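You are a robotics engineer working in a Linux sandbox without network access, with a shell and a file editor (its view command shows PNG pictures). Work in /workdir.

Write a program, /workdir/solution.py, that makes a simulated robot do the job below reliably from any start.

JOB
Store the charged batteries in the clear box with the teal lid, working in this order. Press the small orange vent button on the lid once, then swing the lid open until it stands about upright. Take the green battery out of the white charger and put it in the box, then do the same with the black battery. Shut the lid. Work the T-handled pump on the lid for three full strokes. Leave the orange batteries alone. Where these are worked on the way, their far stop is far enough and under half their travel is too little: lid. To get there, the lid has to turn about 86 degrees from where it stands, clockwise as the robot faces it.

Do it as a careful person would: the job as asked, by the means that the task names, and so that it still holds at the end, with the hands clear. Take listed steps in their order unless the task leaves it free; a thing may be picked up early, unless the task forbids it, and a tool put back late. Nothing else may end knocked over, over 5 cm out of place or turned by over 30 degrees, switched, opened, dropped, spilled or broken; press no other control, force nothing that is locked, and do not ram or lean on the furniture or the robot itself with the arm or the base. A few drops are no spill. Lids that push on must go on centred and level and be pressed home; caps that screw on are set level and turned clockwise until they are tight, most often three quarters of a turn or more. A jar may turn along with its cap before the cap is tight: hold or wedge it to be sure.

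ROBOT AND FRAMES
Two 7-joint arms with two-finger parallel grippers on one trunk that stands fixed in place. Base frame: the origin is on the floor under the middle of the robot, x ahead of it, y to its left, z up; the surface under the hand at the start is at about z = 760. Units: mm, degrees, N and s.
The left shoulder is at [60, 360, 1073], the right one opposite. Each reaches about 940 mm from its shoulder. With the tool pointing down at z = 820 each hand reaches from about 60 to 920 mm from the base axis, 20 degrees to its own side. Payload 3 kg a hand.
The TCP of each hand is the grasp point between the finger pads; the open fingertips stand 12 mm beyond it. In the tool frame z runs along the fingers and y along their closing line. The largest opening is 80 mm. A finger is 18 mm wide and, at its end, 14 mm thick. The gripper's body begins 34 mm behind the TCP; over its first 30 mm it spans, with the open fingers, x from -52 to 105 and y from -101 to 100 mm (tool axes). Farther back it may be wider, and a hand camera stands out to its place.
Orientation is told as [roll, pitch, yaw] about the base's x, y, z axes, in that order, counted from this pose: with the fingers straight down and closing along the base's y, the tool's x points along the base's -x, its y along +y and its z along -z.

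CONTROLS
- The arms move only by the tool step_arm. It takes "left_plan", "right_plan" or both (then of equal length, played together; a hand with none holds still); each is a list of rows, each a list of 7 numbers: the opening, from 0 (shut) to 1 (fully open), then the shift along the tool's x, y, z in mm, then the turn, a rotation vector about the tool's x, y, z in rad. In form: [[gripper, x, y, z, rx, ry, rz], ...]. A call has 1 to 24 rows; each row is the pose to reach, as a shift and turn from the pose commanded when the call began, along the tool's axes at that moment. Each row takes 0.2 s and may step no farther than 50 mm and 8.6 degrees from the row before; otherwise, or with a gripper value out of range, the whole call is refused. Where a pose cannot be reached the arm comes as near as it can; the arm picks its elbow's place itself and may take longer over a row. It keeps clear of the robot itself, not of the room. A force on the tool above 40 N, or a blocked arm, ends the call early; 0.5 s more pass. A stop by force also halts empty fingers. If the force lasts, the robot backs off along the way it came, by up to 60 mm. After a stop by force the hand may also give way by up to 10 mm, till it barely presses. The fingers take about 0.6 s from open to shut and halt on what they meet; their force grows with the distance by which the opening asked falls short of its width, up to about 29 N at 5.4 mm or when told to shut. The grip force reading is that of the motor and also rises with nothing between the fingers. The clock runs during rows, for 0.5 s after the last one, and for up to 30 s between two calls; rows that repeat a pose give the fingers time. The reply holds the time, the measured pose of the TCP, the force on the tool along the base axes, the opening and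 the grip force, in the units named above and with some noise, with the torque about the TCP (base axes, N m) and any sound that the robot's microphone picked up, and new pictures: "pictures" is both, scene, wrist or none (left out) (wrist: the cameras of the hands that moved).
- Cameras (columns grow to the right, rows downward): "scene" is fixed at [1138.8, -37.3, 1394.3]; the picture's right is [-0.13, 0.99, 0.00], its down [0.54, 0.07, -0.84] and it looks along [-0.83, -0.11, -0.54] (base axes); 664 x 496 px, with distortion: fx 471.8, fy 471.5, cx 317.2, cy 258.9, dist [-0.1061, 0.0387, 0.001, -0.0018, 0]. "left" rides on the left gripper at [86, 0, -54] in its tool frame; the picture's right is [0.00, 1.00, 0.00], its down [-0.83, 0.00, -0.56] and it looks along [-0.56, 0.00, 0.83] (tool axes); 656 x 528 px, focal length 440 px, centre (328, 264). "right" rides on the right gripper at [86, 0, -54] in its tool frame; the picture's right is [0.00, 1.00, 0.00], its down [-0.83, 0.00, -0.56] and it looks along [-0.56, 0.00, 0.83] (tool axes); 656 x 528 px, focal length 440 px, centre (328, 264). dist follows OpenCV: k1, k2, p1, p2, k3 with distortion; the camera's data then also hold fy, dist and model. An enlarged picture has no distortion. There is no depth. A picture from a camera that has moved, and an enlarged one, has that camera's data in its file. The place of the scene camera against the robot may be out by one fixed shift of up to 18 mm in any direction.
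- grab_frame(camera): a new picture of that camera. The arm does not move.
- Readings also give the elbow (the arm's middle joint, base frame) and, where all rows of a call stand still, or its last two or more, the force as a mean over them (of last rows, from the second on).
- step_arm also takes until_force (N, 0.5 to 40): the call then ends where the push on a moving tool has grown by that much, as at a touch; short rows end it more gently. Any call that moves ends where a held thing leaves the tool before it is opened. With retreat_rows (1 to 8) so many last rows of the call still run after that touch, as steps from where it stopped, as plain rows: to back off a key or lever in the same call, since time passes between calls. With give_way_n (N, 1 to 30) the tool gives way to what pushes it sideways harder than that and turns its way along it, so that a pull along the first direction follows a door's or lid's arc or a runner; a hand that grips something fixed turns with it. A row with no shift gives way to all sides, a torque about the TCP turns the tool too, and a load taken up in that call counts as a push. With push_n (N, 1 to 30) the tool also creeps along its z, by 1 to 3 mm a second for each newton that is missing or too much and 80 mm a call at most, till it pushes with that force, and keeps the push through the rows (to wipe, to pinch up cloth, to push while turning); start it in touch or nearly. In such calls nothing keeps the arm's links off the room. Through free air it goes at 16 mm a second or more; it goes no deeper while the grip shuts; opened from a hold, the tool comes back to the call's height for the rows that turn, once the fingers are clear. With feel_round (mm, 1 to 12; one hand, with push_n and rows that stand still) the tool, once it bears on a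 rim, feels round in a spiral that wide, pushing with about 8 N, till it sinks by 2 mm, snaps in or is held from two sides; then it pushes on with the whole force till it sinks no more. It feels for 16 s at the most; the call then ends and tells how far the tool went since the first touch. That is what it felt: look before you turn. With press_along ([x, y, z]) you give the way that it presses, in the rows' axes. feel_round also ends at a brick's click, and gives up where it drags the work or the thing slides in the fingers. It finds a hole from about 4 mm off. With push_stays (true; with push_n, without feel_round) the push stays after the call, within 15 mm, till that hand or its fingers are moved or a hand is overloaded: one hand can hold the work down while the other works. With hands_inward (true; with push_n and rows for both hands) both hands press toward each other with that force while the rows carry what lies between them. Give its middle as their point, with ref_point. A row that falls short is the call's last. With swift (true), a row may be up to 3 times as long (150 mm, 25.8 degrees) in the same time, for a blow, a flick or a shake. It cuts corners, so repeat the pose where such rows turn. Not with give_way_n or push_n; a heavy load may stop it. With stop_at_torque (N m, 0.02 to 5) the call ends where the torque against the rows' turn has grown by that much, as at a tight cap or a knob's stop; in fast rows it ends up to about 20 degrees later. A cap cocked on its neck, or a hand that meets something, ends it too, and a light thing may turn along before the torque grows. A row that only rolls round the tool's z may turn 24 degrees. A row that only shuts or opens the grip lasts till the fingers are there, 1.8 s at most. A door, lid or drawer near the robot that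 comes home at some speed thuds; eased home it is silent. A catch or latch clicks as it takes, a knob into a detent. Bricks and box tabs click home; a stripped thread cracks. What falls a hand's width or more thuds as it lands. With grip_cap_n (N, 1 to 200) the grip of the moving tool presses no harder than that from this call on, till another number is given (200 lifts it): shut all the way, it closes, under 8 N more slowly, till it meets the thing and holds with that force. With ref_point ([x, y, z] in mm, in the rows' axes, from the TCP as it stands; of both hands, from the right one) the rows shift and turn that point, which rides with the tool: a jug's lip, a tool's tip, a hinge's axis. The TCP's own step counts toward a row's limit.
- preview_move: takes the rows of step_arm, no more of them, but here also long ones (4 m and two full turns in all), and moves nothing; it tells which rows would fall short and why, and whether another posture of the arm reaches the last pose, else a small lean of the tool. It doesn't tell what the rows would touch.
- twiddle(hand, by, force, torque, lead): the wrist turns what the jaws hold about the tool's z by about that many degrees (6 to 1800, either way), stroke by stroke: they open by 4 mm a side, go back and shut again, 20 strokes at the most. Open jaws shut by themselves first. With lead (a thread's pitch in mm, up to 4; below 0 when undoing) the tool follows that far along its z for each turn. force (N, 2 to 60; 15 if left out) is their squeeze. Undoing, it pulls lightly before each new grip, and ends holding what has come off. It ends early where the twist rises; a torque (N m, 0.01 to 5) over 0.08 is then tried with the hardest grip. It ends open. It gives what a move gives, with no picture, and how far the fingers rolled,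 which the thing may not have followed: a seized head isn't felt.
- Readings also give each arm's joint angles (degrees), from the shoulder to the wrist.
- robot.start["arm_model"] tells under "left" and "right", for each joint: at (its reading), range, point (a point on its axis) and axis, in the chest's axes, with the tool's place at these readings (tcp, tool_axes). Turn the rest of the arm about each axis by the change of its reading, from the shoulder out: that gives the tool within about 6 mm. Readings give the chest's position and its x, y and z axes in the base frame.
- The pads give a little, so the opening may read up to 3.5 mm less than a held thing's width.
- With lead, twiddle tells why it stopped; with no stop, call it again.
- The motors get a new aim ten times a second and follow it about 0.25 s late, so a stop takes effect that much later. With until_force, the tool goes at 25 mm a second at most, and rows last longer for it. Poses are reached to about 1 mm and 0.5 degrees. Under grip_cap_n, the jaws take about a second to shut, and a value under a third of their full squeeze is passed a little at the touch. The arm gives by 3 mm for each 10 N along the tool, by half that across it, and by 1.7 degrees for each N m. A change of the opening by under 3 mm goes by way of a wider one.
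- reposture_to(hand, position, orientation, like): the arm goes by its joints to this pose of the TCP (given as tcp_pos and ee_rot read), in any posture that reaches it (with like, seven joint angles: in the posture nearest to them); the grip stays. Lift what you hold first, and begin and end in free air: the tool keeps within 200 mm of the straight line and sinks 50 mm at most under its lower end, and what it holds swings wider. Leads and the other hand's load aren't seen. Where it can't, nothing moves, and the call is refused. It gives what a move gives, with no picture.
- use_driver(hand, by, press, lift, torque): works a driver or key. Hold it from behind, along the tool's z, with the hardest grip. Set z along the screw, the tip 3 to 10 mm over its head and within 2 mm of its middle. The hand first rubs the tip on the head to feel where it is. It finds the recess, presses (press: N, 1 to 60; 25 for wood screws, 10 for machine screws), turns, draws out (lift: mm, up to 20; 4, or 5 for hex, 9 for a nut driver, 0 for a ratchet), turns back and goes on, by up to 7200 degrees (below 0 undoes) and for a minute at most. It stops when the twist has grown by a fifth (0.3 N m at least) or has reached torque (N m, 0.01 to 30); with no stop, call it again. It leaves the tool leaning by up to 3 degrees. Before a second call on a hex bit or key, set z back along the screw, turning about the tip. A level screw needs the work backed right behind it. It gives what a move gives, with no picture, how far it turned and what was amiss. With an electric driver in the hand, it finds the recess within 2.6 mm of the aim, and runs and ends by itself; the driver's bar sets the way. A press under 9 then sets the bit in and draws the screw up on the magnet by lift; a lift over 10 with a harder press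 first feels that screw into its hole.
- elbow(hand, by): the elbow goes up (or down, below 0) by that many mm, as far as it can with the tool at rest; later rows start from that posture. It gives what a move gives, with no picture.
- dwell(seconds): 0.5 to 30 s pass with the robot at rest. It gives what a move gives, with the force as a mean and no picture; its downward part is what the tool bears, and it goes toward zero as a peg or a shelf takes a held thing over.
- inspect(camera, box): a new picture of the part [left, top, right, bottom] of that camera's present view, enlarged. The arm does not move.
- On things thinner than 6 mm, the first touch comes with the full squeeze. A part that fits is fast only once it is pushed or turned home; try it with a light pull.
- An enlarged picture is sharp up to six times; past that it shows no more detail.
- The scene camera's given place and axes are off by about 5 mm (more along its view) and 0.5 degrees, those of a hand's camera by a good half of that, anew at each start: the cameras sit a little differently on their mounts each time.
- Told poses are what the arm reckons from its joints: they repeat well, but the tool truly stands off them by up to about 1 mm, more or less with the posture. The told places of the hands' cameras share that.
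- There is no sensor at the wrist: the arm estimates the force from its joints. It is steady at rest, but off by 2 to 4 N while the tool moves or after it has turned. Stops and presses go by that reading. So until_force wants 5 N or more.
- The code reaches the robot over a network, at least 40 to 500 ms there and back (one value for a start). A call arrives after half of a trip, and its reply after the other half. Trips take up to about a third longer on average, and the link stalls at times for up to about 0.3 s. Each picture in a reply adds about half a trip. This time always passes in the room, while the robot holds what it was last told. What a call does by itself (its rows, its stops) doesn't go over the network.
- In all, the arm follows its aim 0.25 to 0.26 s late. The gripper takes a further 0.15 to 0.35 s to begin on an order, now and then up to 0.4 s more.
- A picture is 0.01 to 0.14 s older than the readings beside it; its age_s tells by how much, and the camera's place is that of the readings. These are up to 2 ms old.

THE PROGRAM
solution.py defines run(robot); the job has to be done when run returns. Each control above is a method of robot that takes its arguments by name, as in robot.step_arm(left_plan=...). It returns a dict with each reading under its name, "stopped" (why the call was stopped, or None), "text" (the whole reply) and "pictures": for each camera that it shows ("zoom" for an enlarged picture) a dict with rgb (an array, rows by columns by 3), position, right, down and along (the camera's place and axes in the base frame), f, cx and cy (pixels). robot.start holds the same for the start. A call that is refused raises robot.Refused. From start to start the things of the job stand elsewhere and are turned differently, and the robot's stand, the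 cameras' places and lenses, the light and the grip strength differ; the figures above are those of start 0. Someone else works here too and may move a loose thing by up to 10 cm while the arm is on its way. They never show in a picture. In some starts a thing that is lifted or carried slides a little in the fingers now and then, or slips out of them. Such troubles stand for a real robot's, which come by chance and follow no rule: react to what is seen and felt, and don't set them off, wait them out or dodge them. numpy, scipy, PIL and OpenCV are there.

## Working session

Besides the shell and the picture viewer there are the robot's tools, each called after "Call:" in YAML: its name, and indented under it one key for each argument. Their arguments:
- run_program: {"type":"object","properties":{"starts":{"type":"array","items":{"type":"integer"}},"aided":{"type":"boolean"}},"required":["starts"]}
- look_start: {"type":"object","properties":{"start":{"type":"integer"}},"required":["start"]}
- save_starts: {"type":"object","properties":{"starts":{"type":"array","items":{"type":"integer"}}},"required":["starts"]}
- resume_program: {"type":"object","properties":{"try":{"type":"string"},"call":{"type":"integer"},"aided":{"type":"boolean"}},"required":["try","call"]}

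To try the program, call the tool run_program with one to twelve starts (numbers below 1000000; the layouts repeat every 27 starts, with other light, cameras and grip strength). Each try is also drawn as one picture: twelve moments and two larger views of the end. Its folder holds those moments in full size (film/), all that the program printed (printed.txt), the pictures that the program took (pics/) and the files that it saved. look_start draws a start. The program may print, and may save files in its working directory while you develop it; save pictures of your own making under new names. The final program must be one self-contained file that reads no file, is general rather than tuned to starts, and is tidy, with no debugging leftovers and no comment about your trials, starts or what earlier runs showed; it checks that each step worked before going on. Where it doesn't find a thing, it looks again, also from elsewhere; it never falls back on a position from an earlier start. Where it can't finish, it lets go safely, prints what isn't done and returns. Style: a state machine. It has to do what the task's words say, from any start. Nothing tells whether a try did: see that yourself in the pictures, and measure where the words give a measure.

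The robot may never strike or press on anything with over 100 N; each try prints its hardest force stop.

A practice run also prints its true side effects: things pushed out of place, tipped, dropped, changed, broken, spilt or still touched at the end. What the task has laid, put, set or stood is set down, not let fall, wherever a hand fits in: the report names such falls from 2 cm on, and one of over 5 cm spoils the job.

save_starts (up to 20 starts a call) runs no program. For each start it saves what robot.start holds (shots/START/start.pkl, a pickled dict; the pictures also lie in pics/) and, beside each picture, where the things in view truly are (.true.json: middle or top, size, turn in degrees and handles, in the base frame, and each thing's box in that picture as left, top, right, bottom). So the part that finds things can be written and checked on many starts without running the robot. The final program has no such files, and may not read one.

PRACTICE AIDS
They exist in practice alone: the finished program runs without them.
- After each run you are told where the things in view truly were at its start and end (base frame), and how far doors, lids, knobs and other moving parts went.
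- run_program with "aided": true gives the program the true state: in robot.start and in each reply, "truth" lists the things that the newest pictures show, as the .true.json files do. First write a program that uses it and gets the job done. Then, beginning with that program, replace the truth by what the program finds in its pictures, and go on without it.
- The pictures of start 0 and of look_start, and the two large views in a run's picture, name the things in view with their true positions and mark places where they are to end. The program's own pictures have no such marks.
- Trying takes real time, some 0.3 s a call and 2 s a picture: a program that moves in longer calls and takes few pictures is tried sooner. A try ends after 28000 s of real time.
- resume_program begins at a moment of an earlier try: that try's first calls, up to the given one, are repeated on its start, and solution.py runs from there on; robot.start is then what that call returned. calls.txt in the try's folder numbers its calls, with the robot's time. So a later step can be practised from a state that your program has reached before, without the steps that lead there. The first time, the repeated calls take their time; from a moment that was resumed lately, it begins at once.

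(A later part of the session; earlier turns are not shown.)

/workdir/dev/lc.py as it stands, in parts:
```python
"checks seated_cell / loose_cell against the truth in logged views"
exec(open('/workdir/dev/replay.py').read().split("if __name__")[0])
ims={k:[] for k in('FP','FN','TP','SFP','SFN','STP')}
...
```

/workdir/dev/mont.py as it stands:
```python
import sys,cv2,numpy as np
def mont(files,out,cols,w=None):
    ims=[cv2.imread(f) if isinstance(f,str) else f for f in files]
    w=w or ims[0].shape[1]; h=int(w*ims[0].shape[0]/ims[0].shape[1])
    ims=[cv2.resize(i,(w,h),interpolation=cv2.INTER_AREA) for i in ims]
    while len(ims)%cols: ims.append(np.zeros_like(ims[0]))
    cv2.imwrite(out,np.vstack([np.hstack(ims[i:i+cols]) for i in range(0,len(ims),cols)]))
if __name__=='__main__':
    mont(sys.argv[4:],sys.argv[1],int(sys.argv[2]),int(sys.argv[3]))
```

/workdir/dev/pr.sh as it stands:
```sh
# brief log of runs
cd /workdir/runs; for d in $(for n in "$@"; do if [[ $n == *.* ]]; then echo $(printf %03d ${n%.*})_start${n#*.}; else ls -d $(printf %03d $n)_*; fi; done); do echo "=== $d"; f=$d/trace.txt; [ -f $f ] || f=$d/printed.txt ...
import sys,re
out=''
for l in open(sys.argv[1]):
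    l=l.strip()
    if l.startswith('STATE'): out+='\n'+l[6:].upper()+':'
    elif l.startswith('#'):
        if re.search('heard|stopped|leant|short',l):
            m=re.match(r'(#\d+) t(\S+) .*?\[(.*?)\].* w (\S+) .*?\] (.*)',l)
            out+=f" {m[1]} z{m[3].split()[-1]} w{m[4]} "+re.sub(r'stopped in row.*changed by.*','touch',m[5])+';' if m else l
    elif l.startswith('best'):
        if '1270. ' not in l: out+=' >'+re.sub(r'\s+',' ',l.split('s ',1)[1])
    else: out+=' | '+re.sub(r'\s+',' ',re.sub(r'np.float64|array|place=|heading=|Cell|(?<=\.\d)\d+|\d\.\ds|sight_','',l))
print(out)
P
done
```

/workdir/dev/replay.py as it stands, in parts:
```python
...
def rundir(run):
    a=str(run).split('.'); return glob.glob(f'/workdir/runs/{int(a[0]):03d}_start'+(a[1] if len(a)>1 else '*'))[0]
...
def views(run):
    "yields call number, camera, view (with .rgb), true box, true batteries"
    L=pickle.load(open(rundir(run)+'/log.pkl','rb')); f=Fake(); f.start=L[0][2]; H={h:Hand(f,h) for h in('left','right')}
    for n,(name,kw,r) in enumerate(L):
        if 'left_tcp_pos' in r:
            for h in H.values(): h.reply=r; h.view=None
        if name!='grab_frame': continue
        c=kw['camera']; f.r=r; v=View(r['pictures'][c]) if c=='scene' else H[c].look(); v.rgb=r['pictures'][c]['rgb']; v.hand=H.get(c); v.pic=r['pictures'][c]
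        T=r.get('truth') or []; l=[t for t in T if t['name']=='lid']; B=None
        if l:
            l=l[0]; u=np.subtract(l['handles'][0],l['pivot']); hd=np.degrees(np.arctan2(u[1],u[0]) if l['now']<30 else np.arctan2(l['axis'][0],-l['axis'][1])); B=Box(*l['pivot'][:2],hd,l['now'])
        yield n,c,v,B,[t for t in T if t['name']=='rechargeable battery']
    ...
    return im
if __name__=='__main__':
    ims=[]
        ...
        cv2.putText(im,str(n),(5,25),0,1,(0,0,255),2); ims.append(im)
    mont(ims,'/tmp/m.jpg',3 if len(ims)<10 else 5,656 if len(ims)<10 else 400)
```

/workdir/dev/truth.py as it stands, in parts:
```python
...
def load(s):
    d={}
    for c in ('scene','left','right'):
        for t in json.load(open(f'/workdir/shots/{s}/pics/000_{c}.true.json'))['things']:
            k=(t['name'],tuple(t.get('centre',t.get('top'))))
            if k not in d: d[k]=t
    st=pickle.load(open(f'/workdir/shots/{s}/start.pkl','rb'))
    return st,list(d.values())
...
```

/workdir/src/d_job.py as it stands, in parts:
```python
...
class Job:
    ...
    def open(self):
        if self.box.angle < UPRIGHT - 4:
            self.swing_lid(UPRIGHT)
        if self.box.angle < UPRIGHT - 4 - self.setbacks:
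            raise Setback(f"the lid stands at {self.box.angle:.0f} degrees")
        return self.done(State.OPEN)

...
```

Call:
run_program:
  starts: [4,8,12,2,7,14,16,5,15]
  aided: true

```text
start 4: the program ran to its end; ended at 268 s after 114 calls; force stops 2, the hardest at 40 N; side effects: none; picture: runs/009_start4/film.png
truly, at the start (base frame, mm): vent key middle [497.0, -193.0, 862.0], slid to -0.0 (shut 0.0, open 2.0); lid middle [453.0, -153.0, 857.0], turned to -0.0 degrees (shut 0.0, open 90.0); rechargeable battery middle [690.0, -158.0, 786.0], turned -90.0 degrees; vacuum box top [453.0, -150.0, 764.0], turned -1.0 degrees; rechargeable battery middle [690.0, -202.0, 786.0], turned -90.0 degrees; pump handle middle [453.0, -140.0, 932.0], slid to -0.0 (shut 0.0, open 40.0); desk fan vanes middle [675.0, -541.0, 1025.0], turned to 0.0 degrees (shut 0.0, open 180.0); desk fan middle [715.0, -551.0, 959.0], turned -105.0 degrees; desk fan speed dial middle [647.0, -533.0, 807.0], turned to 0.0 degrees (shut 0.0, open 120.0); rechargeable battery middle [490.0, -360.0, 767.0], turned -90.0 degrees; rechargeable battery middle [490.0, -330.0, 767.0], turned -90.0 degrees
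truly, at the end (base frame, mm): vent key middle [496.0, -190.0, 862.0], slid to -0.0 (shut 0.0, open 2.0); lid middle [451.0, -150.0, 857.0], turned to -0.0 degrees (shut 0.0, open 90.0); rechargeable battery middle [468.0, -184.0, 771.0], turned 25.0 degrees; vacuum box top [452.0, -147.0, 764.0], turned -1.0 degrees; rechargeable battery middle [438.0, -164.0, 771.0], turned 151.0 degrees; pump handle middle [452.0, -137.0, 932.0], slid to -0.0 (shut 0.0, open 40.0); desk fan vanes middle [675.0, -541.0, 1025.0], turned to 0.0 degrees (shut 0.0, open 180.0)
truly, parts that move: vent key slides from 0 (shut) to 2 (open) mm: -0 at the start, -0 to 1.6 on the way, -0 at the end; lid turns from 0 (shut) to 90 (open) degrees: -0 at the start, -0 to 87.7 on the way, -0 at the end; pump handle slides from 0 (shut) to 40 (open) mm: -0 at the start, -0 to 39.8 on the way, -0 at the end; desk fan vanes turns from 0 (shut) to 180 (open) degrees: 0 at the start, 0 to 0 on the way, 0 at the end; desk fan speed dial turns from 0 (shut) to 120 (open) degrees: 0 at the start, 0 to 0 on the way, 0 at the end; spring contact slides from 0 (shut) to 2 (open) mm: 1.5 at the start, -0 to 1.6 on the way, -0 at the end
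STOW: FORCED DROP
STOW: FORCED DROP
The job is done.

start 8: the program ran to its end; ended at 255 s after 102 calls; force stops 0; side effects: none; picture: runs/009_start8/film.png
truly, at the start (base frame, mm): vent key middle [495.0, 162.0, 862.0], slid to -0.0 (shut 0.0, open 2.0); lid middle [465.0, 110.0, 857.0], turned to -0.0 degrees (shut 0.0, open 90.0); rechargeable battery middle [690.0, -58.0, 786.0], turned -90.0 degrees; rechargeable battery middle [690.0, -102.0, 786.0], turned -90.0 degrees; pump handle middle [452.0, 108.0, 932.0], slid to -0.0 (shut 0.0, open 40.0); desk fan vanes middle [674.0, -441.0, 1025.0], turned to 0.0 degrees (shut 0.0, open 180.0); desk lamp middle [701.0, 370.0, 988.0], turned -80.0 degrees
truly, at the end (base frame, mm): lid middle [377.0, 95.0, 940.0], turned to 89.4 degrees (shut 0.0, open 90.0); rechargeable battery middle [578.0, 53.0, 767.0], turned 76.0 degrees; vacuum box top [460.0, 110.0, 764.0], turned 100.0 degrees; rechargeable battery middle [690.0, -102.0, 786.0], turned -90.0 degrees; pump handle middle [303.0, 81.0, 928.0], slid to -0.0 (shut 0.0, open 40.0); desk fan vanes middle [674.0, -441.0, 1025.0], turned to 0.0 degrees (shut 0.0, open 180.0)
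truly, parts that move: vent key slides from 0 (shut) to 2 (open) mm: -0 at the start, -0 to 1.7 on the way, -0 at the end; lid turns from 0 (shut) to 90 (open) degrees: -0 at the start, -0 to 89.4 on the way, 89.4 at the end; pump handle slides from 0 (shut) to 40 (open) mm: -0 at the start, -0 to -0 on the way, -0 at the end; desk fan vanes turns from 0 (shut) to 180 (open) degrees: 0 at the start, 0 to 0 on the way, 0 at the end; desk lamp switch slides from 0 (shut) to 2 (open) mm: -0 at the start, -0 to -0 on the way, -0 at the end; spring contact slides from 0 (shut) to 2 (open) mm: 1.5 at the start, -0 to 1.6 on the way, -0 at the end
STOW: FORCED DROP
FETCH: the battery is not between the fingers
FETCH: the battery is not between the fingers
FETCH: the battery is not between the fingers
FETCH: the battery is not between the fingers
FETCH: the battery is not between the fingers
FETCH: the battery is not between the fingers
Not done: put the green battery in the box; put the black battery in the box; shut the lid; work the pump for three strokes.

start 12: the program ran to its end; ended at 294 s after 130 calls; force stops 0; side effects: none; picture: runs/009_start12/film.png
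truly, at the start (base frame, mm): vent key middle [546.0, 140.0, 862.0], slid to -0.0 (shut 0.0, open 2.0); lid middle [526.0, 84.0, 857.0], turned to -0.0 degrees (shut 0.0, open 90.0); rechargeable battery middle [740.0, 42.0, 786.0], turned -90.0 degrees; rechargeable battery middle [740.0, -2.0, 786.0], turned -90.0 degrees; pump handle middle [514.0, 79.0, 932.0], slid to -0.0 (shut 0.0, open 40.0); desk fan vanes middle [724.0, -341.0, 1025.0], turned to 0.0 degrees (shut 0.0, open 180.0)
truly, at the end (base frame, mm): vent key middle [541.0, 141.0, 862.0], slid to -0.0 (shut 0.0, open 2.0); lid middle [522.0, 85.0, 857.0], turned to 0.0 degrees (shut 0.0, open 90.0); rechargeable battery middle [556.0, 114.0, 771.0], turned 20.0 degrees; rechargeable battery middle [528.0, 61.0, 771.0], turned -160.0 degrees; pump handle middle [509.0, 80.0, 932.0], slid to -0.0 (shut 0.0, open 40.0); desk fan vanes middle [724.0, -341.0, 1025.0], turned to 0.0 degrees (shut 0.0, open 180.0)
truly, parts that move: vent key slides from 0 (shut) to 2 (open) mm: -0 at the start, -0 to 1.8 on the way, -0 at the end; lid turns from 0 (shut) to 90 (open) degrees: -0 at the start, -0 to 88.5 on the way, 0 at the end; pump handle slides from 0 (shut) to 40 (open) mm: -0 at the start, -0 to 40 on the way, -0 at the end; desk fan vanes turns from 0 (shut) to 180 (open) degrees: 0 at the start, 0 to 0 on the way, 0 at the end; spring contact slides from 0 (shut) to 2 (open) mm: 1.5 at the start, -0 to 1.6 on the way, -0 at the end; desk fan speed dial turns from 0 (shut) to 120 (open) degrees: 0 at the start, 0 to 0 on the way, 0 at the end
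STOW: FORCED DROP
STOW: stopped in row 1 (left hand): the held thing left the tool; the commanded pose is now the measured one
STOW: FORCED DROP
The job is done.

start 2: the program ran to its end; ended at 236 s after 92 calls; force stops 1, the hardest at 40 N; side effects: none; picture: runs/009_start2/film.png
truly, at the start (base frame, mm): vent key middle [445.0, 72.0, 862.0], slid to -0.0 (shut 0.0, open 2.0); lid middle [475.0, 20.0, 857.0], turned to -0.0 degrees (shut 0.0, open 90.0); rechargeable battery middle [690.0, -158.0, 786.0], turned -90.0 degrees; rechargeable battery middle [690.0, -202.0, 786.0], turned -90.0 degrees; pump handle middle [471.0, 8.0, 932.0], slid to -0.0 (shut 0.0, open 40.0); desk fan vanes middle [675.0, -541.0, 1025.0], turned to 0.0 degrees (shut 0.0, open 180.0)
truly, at the end (base frame, mm): lid middle [446.0, -64.0, 940.0], turned to 88.5 degrees (shut 0.0, open 90.0); rechargeable battery middle [474.0, 42.0, 771.0], turned 136.0 degrees; vacuum box top [473.0, 14.0, 764.0], turned 161.0 degrees; rechargeable battery middle [693.0, -62.0, 767.0], turned -74.0 degrees; pump handle middle [421.0, -136.0, 929.0], slid to -0.0 (shut 0.0, open 40.0); desk fan vanes middle [675.0, -541.0, 1025.0], turned to 0.0 degrees (shut 0.0, open 180.0)
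truly, parts that move: vent key slides from 0 (shut) to 2 (open) mm: -0 at the start, -0 to 1.8 on the way, -0 at the end; lid turns from 0 (shut) to 90 (open) degrees: -0 at the start, -0 to 88.5 on the way, 88.5 at the end; pump handle slides from 0 (shut) to 40 (open) mm: -0 at the start, -0 to -0 on the way, -0 at the end; desk fan vanes turns from 0 (shut) to 180 (open) degrees: 0 at the start, 0 to 0 on the way, 0 at the end; desk lamp switch slides from 0 (shut) to 2 (open) mm: -0 at the start, -0 to -0 on the way, -0 at the end; spring contact slides from 0 (shut) to 2 (open) mm: 1.5 at the start, -0 to 1.6 on the way, -0 at the end; desk fan speed dial turns from 0 (shut) to 120 (open) degrees: 0 at the start, 0 to 0 on the way, 0 at the end
STOW: FORCED DROP
STOW: FORCED DROP
FETCH: the battery is not between the fingers
FETCH: there is no clear way to the place
FETCH: there is no clear way to the place
FETCH: there is no clear way to the place
FETCH: there is no clear way to the place
FETCH: there is no clear way to the place
Not done: put the black battery in the box; shut the lid; work the pump for three strokes.

start 7: the program ran to its end; ended at 230 s after 86 calls; force stops 0; side effects: none; picture: runs/009_start7/film.png
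truly, at the start (base frame, mm): vent key middle [654.0, -49.0, 862.0], slid to -0.0 (shut 0.0, open 2.0); lid middle [616.0, -4.0, 857.0], turned to -0.0 degrees (shut 0.0, open 90.0); rechargeable battery middle [840.0, -108.0, 786.0], turned -90.0 degrees; rechargeable battery middle [840.0, -152.0, 786.0], turned -90.0 degrees; pump handle middle [617.0, 9.0, 932.0], slid to -0.0 (shut 0.0, open 40.0); desk fan vanes middle [824.0, -491.0, 1025.0], turned to 0.0 degrees (shut 0.0, open 180.0); rechargeable battery middle [640.0, -280.0, 767.0], turned -90.0 degrees; rechargeable battery middle [640.0, -310.0, 767.0], turned -90.0 degrees; vacuum box middle [617.0, 6.0, 804.0], turned -8.0 degrees; desk lamp middle [851.0, 320.0, 988.0], turned -80.0 degrees; spring contact middle [814.0, -152.0, 783.0], slid to 1.5 (shut 0.0, open 2.0)
truly, at the end (base frame, mm): vent key middle [674.0, 83.0, 979.0], slid to -0.0 (shut 0.0, open 2.0); lid middle [629.0, 84.0, 940.0], turned to 89.2 degrees (shut 0.0, open 90.0); rechargeable battery middle [709.0, -14.0, 767.0], turned -19.0 degrees; vacuum box top [616.0, 1.0, 764.0], turned -9.0 degrees; rechargeable battery middle [841.0, -152.0, 786.0], turned -90.0 degrees; pump handle middle [640.0, 159.0, 928.0], slid to -0.0 (shut 0.0, open 40.0)
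truly, parts that move: vent key slides from 0 (shut) to 2 (open) mm: -0 at the start, -0 to 1.6 on the way, -0 at the end; lid turns from 0 (shut) to 90 (open) degrees: -0 at the start, -0 to 89.2 on the way, 89.2 at the end; pump handle slides from 0 (shut) to 40 (open) mm: -0 at the start, -0 to -0 on the way, -0 at the end; desk fan vanes turns from 0 (shut) to 180 (open) degrees: 0 at the start, 0 to 0 on the way, 0 at the end; spring contact slides from 0 (shut) to 2 (open) mm: 1.5 at the start, -0 to 1.6 on the way, 1.5 at the end; desk lamp switch slides from 0 (shut) to 2 (open) mm: -0 at the start, -0 to -0 on the way, -0 at the end; desk fan speed dial turns from 0 (shut) to 120 (open) degrees: 0 at the start, 0 to 0 on the way, 0 at the end
STOW: FORCED DROP
FETCH: the fingers did not come down beside the battery
FETCH: the fingers did not come down beside the battery
FETCH: the fingers did not come down beside the battery
FETCH: the fingers did not come down beside the battery
FETCH: the fingers did not come down beside the battery
FETCH: the fingers did not come down beside the battery
Not done: put the green battery in the box; put the black battery in the box; shut the lid; work the pump for three strokes.

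start 14: the program ran to its end; ended at 278 s after 115 calls; force stops 0; side effects: none; picture: runs/009_start14/film.png
truly, at the start (base frame, mm): vent key middle [481.0, 26.0, 862.0], slid to -0.0 (shut 0.0, open 2.0); lid middle [431.0, -5.0, 857.0], turned to -0.0 degrees (shut 0.0, open 90.0); rechargeable battery middle [640.0, -8.0, 786.0], turned -90.0 degrees; vacuum box top [428.0, -4.0, 764.0], turned 73.0 degrees; rechargeable battery middle [640.0, -52.0, 786.0], turned -90.0 degrees; pump handle middle [418.0, -1.0, 932.0], slid to -0.0 (shut 0.0, open 40.0); desk fan vanes middle [624.0, -391.0, 1025.0], turned to 0.0 degrees (shut 0.0, open 180.0); charging pad plug middle [888.0, 190.0, 940.0], turned -90.0 degrees; desk fan middle [665.0, -401.0, 959.0], turned -105.0 degrees; desk lamp middle [651.0, 420.0, 988.0], turned -80.0 degrees
truly, at the end (base frame, mm): lid middle [346.0, 23.0, 940.0], turned to 88.8 degrees (shut 0.0, open 90.0); rechargeable battery middle [485.0, -6.0, 771.0], turned 63.0 degrees; vacuum box top [426.0, -3.0, 764.0], turned 72.0 degrees; rechargeable battery middle [635.0, -43.0, 789.0], turned 140.0 degrees; pump handle middle [274.0, 45.0, 929.0], slid to -0.0 (shut 0.0, open 40.0); desk fan vanes middle [624.0, -391.0, 1025.0], turned to 0.0 degrees (shut 0.0, open 180.0)
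truly, parts that move: vent key slides from 0 (shut) to 2 (open) mm: -0 at the start, -0 to 1.8 on the way, -0 at the end; lid turns from 0 (shut) to 90 (open) degrees: -0 at the start, -0 to 88.8 on the way, 88.8 at the end; pump handle slides from 0 (shut) to 40 (open) mm: -0 at the start, -0 to -0 on the way, -0 at the end; desk fan vanes turns from 0 (shut) to 180 (open) degrees: 0 at the start, 0 to 0 on the way, 0 at the end; left desk drawer slides from 0 (shut) to 355 (open) mm: 0 at the start, 0 to 0 on the way, 0 at the end; spring contact slides from 0 (shut) to 2 (open) mm: 1.5 at the start, -0 to 1.6 on the way, -0 at the end
STOW: FORCED DROP
STOW: FORCED DROP
FETCH: the battery is not where it was
FETCH: the battery is not where it was
FETCH: the battery is not where it was
FETCH: the battery is not where it was
FETCH: the fingers did not come down beside the battery
FETCH: the battery is not where it was
Not done: put the black battery in the box; shut the lid; work the pump for three strokes.

start 16: the program ran to its end; ended at 228 s after 91 calls; force stops 0; side effects: spare cell was dropped, not set down; cell was dropped, not set down; picture: runs/009_start16/film.png
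truly, at the start (base frame, mm): vent key middle [503.0, 48.0, 862.0], slid to -0.0 (shut 0.0, open 2.0); lid middle [538.0, 96.0, 857.0], turned to -0.0 degrees (shut 0.0, open 90.0); rechargeable battery middle [790.0, -8.0, 786.0], turned -90.0 degrees; rechargeable battery middle [790.0, -52.0, 786.0], turned -90.0 degrees; pump handle middle [551.0, 97.0, 932.0], slid to -0.0 (shut 0.0, open 40.0); desk fan vanes middle [774.0, -391.0, 1025.0], turned to 0.0 degrees (shut 0.0, open 180.0)
truly, at the end (base frame, mm): vent key middle [504.0, 48.0, 862.0], slid to -0.0 (shut 0.0, open 2.0); lid middle [539.0, 96.0, 857.0], turned to -0.0 degrees (shut 0.0, open 90.0); rechargeable battery middle [539.0, 95.0, 771.0], turned -85.0 degrees; vacuum box top [543.0, 96.0, 764.0], turned -85.0 degrees; rechargeable battery middle [572.0, 54.0, 771.0], turned -87.0 degrees; pump handle middle [553.0, 97.0, 932.0], slid to -0.0 (shut 0.0, open 40.0); desk fan vanes middle [774.0, -391.0, 1025.0], turned to 0.0 degrees (shut 0.0, open 180.0)
truly, parts that move: vent key slides from 0 (shut) to 2 (open) mm: -0 at the start, -0 to 1.7 on the way, -0 at the end; lid turns from 0 (shut) to 90 (open) degrees: -0 at the start, -0 to 89.7 on the way, -0 at the end; pump handle slides from 0 (shut) to 40 (open) mm: -0 at the start, -0 to 40 on the way, -0 at the end; desk fan vanes turns from 0 (shut) to 180 (open) degrees: 0 at the start, 0 to 0 on the way, 0 at the end; left desk drawer slides from 0 (shut) to 355 (open) mm: 0 at the start, 0 to 0 on the way, 0 at the end; spring contact slides from 0 (shut) to 2 (open) mm: 1.5 at the start, -0 to 1.6 on the way, -0 at the end
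STOW: FORCED DROP
STOW: FORCED DROP
FETCH: there is no clear way to the place
The job is done.

start 5: the program ran to its end; ended at 230 s after 102 calls; force stops 0; side effects: none; picture: runs/009_start5/film.png
truly, at the start (base frame, mm): vent key middle [553.0, 19.0, 862.0], slid to -0.0 (shut 0.0, open 2.0); lid middle [529.0, -35.0, 857.0], turned to -0.0 degrees (shut 0.0, open 90.0); rechargeable battery middle [740.0, -108.0, 786.0], turned -90.0 degrees; rechargeable battery middle [740.0, -152.0, 786.0], turned -90.0 degrees; pump handle middle [516.0, -39.0, 932.0], slid to -0.0 (shut 0.0, open 40.0); desk fan vanes middle [724.0, -491.0, 1025.0], turned to 0.0 degrees (shut 0.0, open 180.0); desk lamp middle [751.0, 320.0, 988.0], turned -80.0 degrees; rechargeable battery middle [540.0, -280.0, 767.0], turned -90.0 degrees
truly, at the end (base frame, mm): vent key middle [549.0, 22.0, 862.0], slid to -0.0 (shut 0.0, open 2.0); lid middle [525.0, -32.0, 857.0], turned to -0.0 degrees (shut 0.0, open 90.0); rechargeable battery middle [525.0, -1.0, 771.0], turned -159.0 degrees; vacuum box top [522.0, -33.0, 764.0], turned 107.0 degrees; rechargeable battery middle [497.0, -101.0, 771.0], turned 92.0 degrees; pump handle middle [512.0, -36.0, 932.0], slid to -0.0 (shut 0.0, open 40.0); desk fan vanes middle [724.0, -491.0, 1025.0], turned to 0.0 degrees (shut 0.0, open 180.0)
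truly, parts that move: vent key slides from 0 (shut) to 2 (open) mm: -0 at the start, -0 to 1.6 on the way, -0 at the end; lid turns from 0 (shut) to 90 (open) degrees: -0 at the start, -0 to 89.5 on the way, -0 at the end; pump handle slides from 0 (shut) to 40 (open) mm: -0 at the start, -0 to 40 on the way, -0 at the end; desk fan vanes turns from 0 (shut) to 180 (open) degrees: 0 at the start, 0 to 0 on the way, 0 at the end; left desk drawer slides from 0 (shut) to 355 (open) mm: 0 at the start, 0 to 0 on the way, 0 at the end; desk lamp switch slides from 0 (shut) to 2 (open) mm: -0 at the start, -0 to -0 on the way, -0 at the end; spring contact slides from 0 (shut) to 2 (open) mm: 1.5 at the start, -0 to 1.6 on the way, -0 at the end; desk fan speed dial turns from 0 (shut) to 120 (open) degrees: 0 at the start, 0 to 0 on the way, 0 at the end
STOW: FORCED DROP
STOW: FORCED DROP
The job is done.

start 15: the program ran to its end; ended at 240 s after 106 calls; force stops 0; side effects: none; picture: runs/009_start15/film.png
truly, at the start (base frame, mm): vent key middle [649.0, -14.0, 862.0], slid to -0.0 (shut 0.0, open 2.0); lid middle [603.0, 24.0, 857.0], turned to -0.0 degrees (shut 0.0, open 90.0); rechargeable battery middle [840.0, -58.0, 786.0], turned -90.0 degrees; rechargeable battery middle [840.0, -102.0, 786.0], turned -90.0 degrees; pump handle middle [603.0, 37.0, 932.0], slid to -0.0 (shut 0.0, open 40.0); desk fan vanes middle [824.0, -441.0, 1025.0], turned to 0.0 degrees (shut 0.0, open 180.0)
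truly, at the end (base frame, mm): vent key middle [646.0, 117.0, 979.0], slid to -0.0 (shut 0.0, open 2.0); lid middle [602.0, 112.0, 940.0], turned to 89.0 degrees (shut 0.0, open 90.0); rechargeable battery middle [616.0, 5.0, 771.0], turned 1.0 degrees; vacuum box top [603.0, 28.0, 764.0], turned 1.0 degrees; rechargeable battery middle [851.0, -94.0, 789.0], turned -17.0 degrees; pump handle middle [601.0, 187.0, 928.0], slid to -0.0 (shut 0.0, open 40.0); battery charger plug middle [1088.0, -80.0, 940.0], turned -90.0 degrees; spring contact middle [808.0, -100.0, 783.0], slid to -0.0 (shut 0.0, open 2.0); spring contact middle [809.0, -56.0, 783.0], slid to -0.0 (shut 0.0, open 2.0); desk fan plug middle [1088.0, -260.0, 940.0], turned -90.0 degrees; battery charger middle [833.0, -79.0, 772.0], turned -91.0 degrees; desk fan vanes middle [824.0, -441.0, 1025.0], turned to 0.0 degrees (shut 0.0, open 180.0); battery charger cord middle [1017.0, -76.0, 797.0]; charging pad plug middle [1088.0, 140.0, 940.0], turned -90.0 degrees; charging pad middle [820.0, 120.0, 766.0], turned -90.0 degrees; vacuum box middle [602.0, 35.0, 804.0], turned 1.0 degrees
truly, parts that move: vent key slides from 0 (shut) to 2 (open) mm: -0 at the start, -0 to 1.7 on the way, -0 at the end; lid turns from 0 (shut) to 90 (open) degrees: -0 at the start, -0 to 89 on the way, 89 at the end; pump handle slides from 0 (shut) to 40 (open) mm: -0 at the start, -0 to -0 on the way, -0 at the end; desk fan vanes turns from 0 (shut) to 180 (open) degrees: 0 at the start, 0 to 0 on the way, 0 at the end; left desk drawer slides from 0 (shut) to 355 (open) mm: 0 at the start, 0 to 0 on the way, 0 at the end; desk fan speed dial turns from 0 (shut) to 120 (open) degrees: 0 at the start, 0 to 0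 on the way, 0 at the end; spring contact slides from 0 (shut) to 2 (open) mm: 1.5 at the start, -0 to 1.6 on the way, -0 at the end
STOW: FORCED DROP
FETCH: the battery is not between the fingers
STOW: FORCED DROP
FETCH: the battery is not where it was
SEEK: there is no clear way to the place
SEEK: there is no clear way to the place
SEEK: there is no clear way to the place
SEEK: there is no clear way to the place
SEEK: there is no clear way to the place
LET_GO: the right hand fell short of its aim
FINISH: there is no clear way to the place
Not done: put the black battery in the box; shut the lid; work the pump for three strokes.
```

```bash
cd /workdir; f(){ bash dev/pr.sh $1 | sed 's/| T lid[^|]*//g; s/| locate.*//; s/, (\[[^]]*\]))//g; s/seated=//g; s/stops so far[^N]*N//g; s/[()]//g' | awk '/FORCED/{p=1} p' | grep -v "^RECOVER" | cut -c1-330 | head -$2; echo; }; f 9.8 8; f 9.7 7; f 9.2 16; f 9.16 14
```

```text
STOW: >left [478.3 129.3 953. 10.5 -20. ] top 953 | STOW: FORCED DROP
LOCATE: | T battery [578.0, 53.0, 767.0] 76.0 45 
SEEK: | find_cell [585.9, 51.6, 768.3], 166.6, False
FETCH: >left [585.9 51.6 918. -13.3 -15. ] top 1100 | find_cell [585.5, 51. , 768.8], 165.7, False #40 z788.6 w32.0 touch; | FETCH: the battery is not between the fingers
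LOCATE: 
SEEK: | find_cell [585.7, 52. , 767.5], 166.3, False
FETCH: >left [585.7 52. 943. -13.7 -15. ] top 1100 | find_cell [585.6, 51. , 768.8], 166.0, False #51 z788.8 w32.0 touch; | FETCH: the battery is not between the fingers
LOCATE: 

STOW: >right [626.4 -22.4 953. 261.2 -10. ] top 953 | STOW: FORCED DROP
LOCATE: | T battery [709.0, -14.0, 767.0] -19.0 90 | T battery [841.0, -152.0, 786.0] -90.0 0 | T charger [841.0, -130.0, 772.0] -90.0 0 
SEEK: | find_cell [708.6, -20. , 767.9], 71.7, False
FETCH: >right [708.6 -20. 918. 161.8 15. ] top 1270 | find_cell [707.3, -21.8, 767.9], 71.1, False #41 z855.2 w78.5 touch; | FETCH: the fingers did not come down beside the battery
LOCATE: 
SEEK: | find_cell [708.4, -21.9, 767.4], 71.1, False
FETCH: >right [708.4 -21.9 943. 161.1 15. ] top 1100 | find_cell [707. , -22.4, 767.8], 71.1, False #49 z855.6 w78.5 touch; | FETCH: the fingers did not come down beside the battery

STOW: >right [464.6 32.5 953. 96.3 -10. ] top 1270 | STOW: FORCED DROP
LOCATE: | T battery [796.0, -82.0, 767.0] 28.0 135 | T battery [691.0, -202.0, 786.0] -90.0 0 | T charger [691.0, -180.0, 772.0] -90.0 0 
SEEK: | find_cell None | find_cell None >right [ 675.3 -149.7 1100. 339.6 12. ] top 1100 | find_cell [791.8, -74.8, 767.2], 118.2, False
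FETCH: >right [791.8 -74.8 918. 298.2 -15. ] top 1100 | find_cell [790.1, -71.6, 766.5], 118.2, False #45 z774.1 w32.0  touch;
STOW: >right [464.5 33.6 978. 406.3 -20. ] top 978 | T battery [472.0, 41.0, 970.0] 131.0 135 | box [445.8 -64.1 70.9 90.2] | T battery [474.0, 42.0, 771.0] 136.0 135 | box [445.3 -64.7 70.9 88.4] | Done: put the green battery in the box.
SEEK: | find_cell None | find_cell [ 693.3, -201.4, 786. ], 0.0, True
FETCH: >right [ 693.3 -201.4 893. 360. -4. ] top 1100 | find_cell [ 690.4, -201.6, 786. ], 0.0, True #62 z794.8 w20.4  touch;
STOW: >right [494. 37. 953. 405.9 -20. ] top 953 | STOW: FORCED DROP
LOCATE: | T battery [615.0, -111.0, 767.0] -74.0 0 | T charger [691.0, -179.0, 772.0] -90.0 0 
SEEK: | find_cell [ 609. , -114. , 767.7], 16.6, False
FETCH: >right [ 609. -114. 918. 196.6 30. ] top 1100 | find_cell [ 609.2, -112.7, 767.3], 16.8, False #76 z774.8 w32.0  touch; | FETCH: the battery is not between the fingers
LOCATE: | T battery [693.0, -62.0, 767.0] -74.0 0 
SEEK: | find_cell None | find_cell None >right [ 608.8 -112.8 1100. 343.6 12. ] top 1100 | find_cell [444.5, -66.3, 768.4], 164.7, False
FETCH: | FETCH: there is no clear way to the place
LOCATE: 
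SEEK: | find_cell [445. , -66.5, 768.9], 164.7, False

STOW: >right [523.3 80.2 953. 184.6 -10. ] top 1100 | STOW: FORCED DROP
LOCATE: | T battery [538.0, 95.0, 771.0] -85.0 0 
SEEK: | find_cell [531.5, 94.9, 767.8], 4.5, False | Done: put the green battery in the box.
SEEK: | find_cell None | find_cell [774.5, -56.2, 786. ], 0.2, True
FETCH: >right [774.5 -56.2 893. 180.3 -12. ] top 1100 | find_cell [790.4, -51.6, 786. ], 0.4, True >right [790.4 -51.6 893. 180.5 -20. ] top 893 | find_cell [790.2, -51.9, 786. ], 0.4, True #48 z796.5 w20.5 touch;
STOW: >right [519.3 108.3 953. 184.6 -10. ] top 1100 | STOW: FORCED DROP
LOCATE: | T battery [571.0, 54.0, 771.0] -86.0 0 | T charger [790.0, -29.0, 772.0] -90.0 0 
SEEK: | find_cell None | find_cell None >right [ 604.5 57.2 1100. 247.5 12. ] top 1100 | find_cell [563.3, 54.4, 767.6], 4.2, False
FETCH: | FETCH: there is no clear way to the place
LOCATE: 
SEEK: | find_cell [569.9, 55.8, 767.3], 1.3, False | Done: put the black battery in the box.
SHUT: >right [ 620.5 104. 1090.9 183.6 -0.3] top 1270 | box [624.5 102.8 184.8 89.6] | T battery [539.0, 95.0, 771.0] -85.0 0 | T battery [572.0, 54.0, 771.0] -87.0 0 | box [626.5 103.2 184.7 0. ] | Done: shut the lid.
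PUMP: >right [ 553.7 97.2 1015. 274.7 0. ] top 1015 | box [625.9 102. 184.6 0. ] #78 z975.3 w14.4 heard: thud; #80 z975.3 w14.4 heard: thud; | TOP ['lid', 0.1, 'pump handle', 40.0] #82 z975.4 w14.4 heard: thud; | box [625.5 102. 184.6 0. ] | Done: work the pump for three strokes.
FINISH: | The job is done.
```

```bash
cd /workdir && f(){ bash dev/pr.sh $1 | sed 's/| T lid[^|]*//g; s/| locate.*//; s/, (\[[^]]*\]))//g; s/seated=//g; s/stops so far[^N]*N//g; s/[()]//g' | awk '/FORCED/{p=1} p' | grep -v "^RECOVER" | cut -c1-330 | head -$2; echo; }; f 9.15 19; f 9.4 12;  grep -h "passed its limit" runs/009*/trace.txt | cut -c1-260
```

```text
STOW: >right [616.1 3.7 953. 270.3 -10. ] top 953 | STOW: FORCED DROP
LOCATE: | T battery [841.0, -58.0, 788.0] -94.0 8 
SEEK: | find_cell [840. , -61.8, 781.8], 175.9, False
FETCH: >right [840. -61.8 918. 265.9 -30. ] top 1100 | find_cell [833.1, -61.3, 788.1], -0.4, False >right [833.1 -61.3 918. 269.5 -30. ] top 918 | find_cell [833.3, -60.8, 787.3], -0.9, False #42 z788.4 w78.9 touch; | FETCH: the battery is not between the fingers
LOCATE: | T battery [835.0, -58.0, 788.0] -94.0 8 | T battery [833.0, -101.0, 786.0] -91.0 1 | T charger [833.0, -79.0, 772.0] -91.0 0 
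SEEK: | find_cell [834.4, -61.1, 786. ], -1.0, True
FETCH: >right [834.4 -61.1 943. 178.9 -12. ] top 1100 | find_cell [832.1, -58.1, 786. ], -0.9, True #53 z795.1 w20.9 touch;
STOW: >right [ 616.6 4.3 1003. 270.4 -10. ] top 1003 | T battery [615.0, 6.0, 995.0] 1.0 7 | T battery [833.0, -101.0, 785.0] -91.0 1 | T charger [834.0, -79.0, 772.0] -91.0 0 | box [601.7 107.8 270.4 90.6] | T battery [616.0, 5.0, 771.0] 1.0 0 | box [601.9 107.7 270.4 91.3] | Done: put the green battery in the box.
SEEK: | find_cell None | find_cell [ 832.3, -103.1, 786. ], -0.5, True
FETCH: >right [ 832.3 -103.1 893. 179.4 -8. ] top 1018 | find_cell [ 832.6, -101.5, 786. ], -1.1, True #70 z794.7 w20.5 touch;
STOW: >right [588.6 2.6 953. 270.4 -10. ] top 953 | STOW: FORCED DROP
LOCATE: | T battery [851.0, -94.0, 789.0] -17.0 45 
SEEK: | find_cell [ 834., -105., 786.], -1.6, True
FETCH: >right [ 834. -105. 918. 178.4 -8. ] top 1100 | find_cell None | FETCH: the battery is not where it was
LOCATE: 
SEEK: | find_cell None | find_cell None >right [ 831.6 -102.3 1100. 377.3 12. ] top 1100 | find_cell None | SEEK: there is no clear way to the place
LOCATE: 
SEEK: | find_cell None | find_cell None >right [ 831.6 -102.3 1100. 377.9 12. ] top 1100 | find_cell None | SEEK: there is no clear way to the place
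LOCATE: 

STOW: >right [ 464.3 -175.5 953. 293.9 -20. ] top 953 | STOW: FORCED DROP
LOCATE: | T battery [701.0, -153.0, 788.0] 116.0 118 | T battery [691.0, -202.0, 785.0] -90.0 0 
SEEK: | find_cell [ 691.6, -157.8, 786. ], 0.1, True
FETCH: >right [ 691.6 -157.8 918. 360.2 -8. ] top 1100 | find_cell [ 689.9, -157.3, 786. ], 0.1, True #40 z795.5 w19.9 touch;
STOW: >right [ 464.3 -175.8 978. 293.7 -20. ] top 978 | T battery [468.0, -187.0, 969.0] 22.0 134 | T battery [691.0, -206.0, 785.0] -93.0 0 | T charger [692.0, -184.0, 772.0] -93.0 0 | box [453.8 -64.4 269.5 88.2] #48 z817.5 w12.3  stopped in row 4 right hand: the force on the tool passed its limit at 40 N the reading; | T batt
SEEK: | find_cell None | find_cell [ 693.4, -206. , 786. ], -1.5, True
FETCH: >right [ 693.4 -206. 893. 358.4 0. ] top 1018 | find_cell [ 690.7, -204. , 786. ], -2.4, True #57 z794.3 w20.4  touch;
STOW: >right [ 437.7 -168.3 953. 269. 0. ] top 953 | STOW: FORCED DROP
LOCATE: | T battery [468.0, -185.0, 771.0] 26.0 135 | T battery [580.0, -185.0, 767.0] 63.0 90 | T charger [693.0, -184.0, 772.0] -92.0 0 
SEEK: | find_cell [ 586.5, -187.7, 767.4], 153.1, False
FETCH: >right [ 586.5 -187.7 918. 333.1 0. ] top 1270 | find_cell [ 582.8, -185. , 767.1], 152.5, False #73 z772.3 w31.9  stopped in row 8 right hand: the force on the tool passed its limit at 40 N the reading;
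STOW: >right [ 437.2 -168.1 978. 268.7 0. ] top 978 | T battery [437.0, -165.0, 972.0] -152.0 90 | box [454.1 -62.9 269.1 87.2] | T battery [439.0, -164.0, 771.0] 19.0 90 | box [454.1 -62.9 268.9 87.7] | Done: put the black battery in the box.

  #8 t26.7 l n6 until_force=16 [445.4, 71.2, 876.5] [0.1, -17.7, -79.2] F [-0.5, -0.5, 1.6] w 0.4 0.4 [0, 8, 37, 147, 29, 13, -70] heard: click stops so far: 1, the hardest at 40 N stopped in row 6 (left hand): the force on the tool passed its limit at 40 N (t
  #48 t120.1 r n4 until_force=8.0 [465.8, -177.3, 817.5] [0.0, -20.2, 114.6] F [-0.8, -0.9, -0.4] w 12.3 32.7 [39, 15, -16, 142, 49, 33, -136] stops so far: 1, the hardest at 40 N stopped in row 4 (right hand): the force on the tool passed its limit at 40 N (t
  #73 t183.6 r n8 until_force=6 [583.1, -185.0, 772.3] [0.0, 0.0, 152.5] F [-2.5, -0.4, 2.7] w 31.9 0.0 [3, 32, 12, 124, -16, 24, -122] stops so far: 2, the hardest at 40 N stopped in row 8 (right hand): the force on the tool passed its limit at 40 N (the read
```

```bash
cd /workdir && for r in 14 15 8 2 7; do echo -n "9.$r: "; grep -A4 "grab_frame {'camera': '[lr]" runs/009_start$r/trace.txt | grep -E "grab_frame|find_cell" | sed 's/grab_frame.*//; s/find_cell [0-9.]*s (\(None\|Cell(place=array(\[[^]]*\).*/\1/; s/Cell(place=array(//' | tr -s ' \n' ' '; echo; done
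```

```text
9.14:  #7 #11 #13 #21 #26 [641., -9., 786. #38 #41 [544.7, -15.3, 768. #50 #56 #60 [640.9, -52.2, 786. #71 #75 None #79 None #82 None #85 None #88 None #91 None #94 None #97 None #100 [637.1, -51.7, 786. #106 None #109 None 
9.15:  #6 #10 #12 #20 #24 [839.6, -59.3, 786. #35 #37 [833.1, -61.3, 788.1 #39 [833.3, -60.8, 787.3 #48 #50 [832.1, -58.1, 786. #58 #64 #67 [ 832.6, -101.5, 786. #78 #80 None #83 None #86 None #90 None #94 None #98 None #102 None 
9.8:  #7 #11 #13 #21 #24 [689.7, -58.7, 786. #35 #37 [585.5, 51. , 768.8 #46 [585.7, 52. , 767.5 #48 [585.6, 51. , 768.8 #57 [586.2, 51.4, 768.3 #59 [585.4, 50.9, 769. #68 [585.9, 51.3, 768.4 #70 [580.7, 52.2, 768.6 #79 [585.9, 51.5, 768.4 #81 [585.8, 50.8, 769.6 #90 [586.4, 51.9, 768.3 #92 [585.7, 50.9, 768.9 
9.2:  #6 #10 #12 #20 #25 [ 690.7, -158.5, 786. #37 #40 [791.8, -74.8, 767.2 #42 [790.1, -71.6, 766.5 #50 #56 #59 [ 690.4, -201.6, 786. #70 #73 [ 609.2, -112.7, 767.3 #83 #86 [444.5, -66.3, 768.4 
9.7:  #6 #10 #12 #20 #23 [ 840.7, -108.7, 786. #34 #38 [707.3, -21.8, 767.9 #44 [708.4, -21.9, 767.4 #46 [707. , -22.4, 767.8 #52 [708. , -22. , 767.4 #54 [706.8, -22. , 767.7 #60 [708.2, -21.3, 767.4 #62 [707.2, -22. , 767.6 #68 [708.6, -21.6, 767.4 #70 [707.1, -22. , 767.7 #76 [708.4, -22.1, 767.4 #78 [707.2, -21.8, 767.9 
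```

```bash
cd /workdir && cat > dev/pic.py <<'E'
exec(open('/workdir/dev/replay.py').read().split("if __name__")[0])
ims=[]
for a in sys.argv[1:]:
  run,ns=a.split(':'); L=pickle.load(open(rundir(run)+'/log.pkl','rb'))
  for n in ns.split(','):
    im=list(L[int(n)][2]['pictures'].values())[0]['rgb'][:,:,::-1].copy(); cv2.putText(im,run+' '+n,(5,25),0,1,(0,0,255),2); ims.append(im)
mont(ims,'/tmp/m.jpg',min(4,len(ims)),490)
E
python3 dev/pic.py 9.14:75,79 9.15:80,86,39 9.8:37 9.2:86 9.7:38
```

```text
(no output)
```

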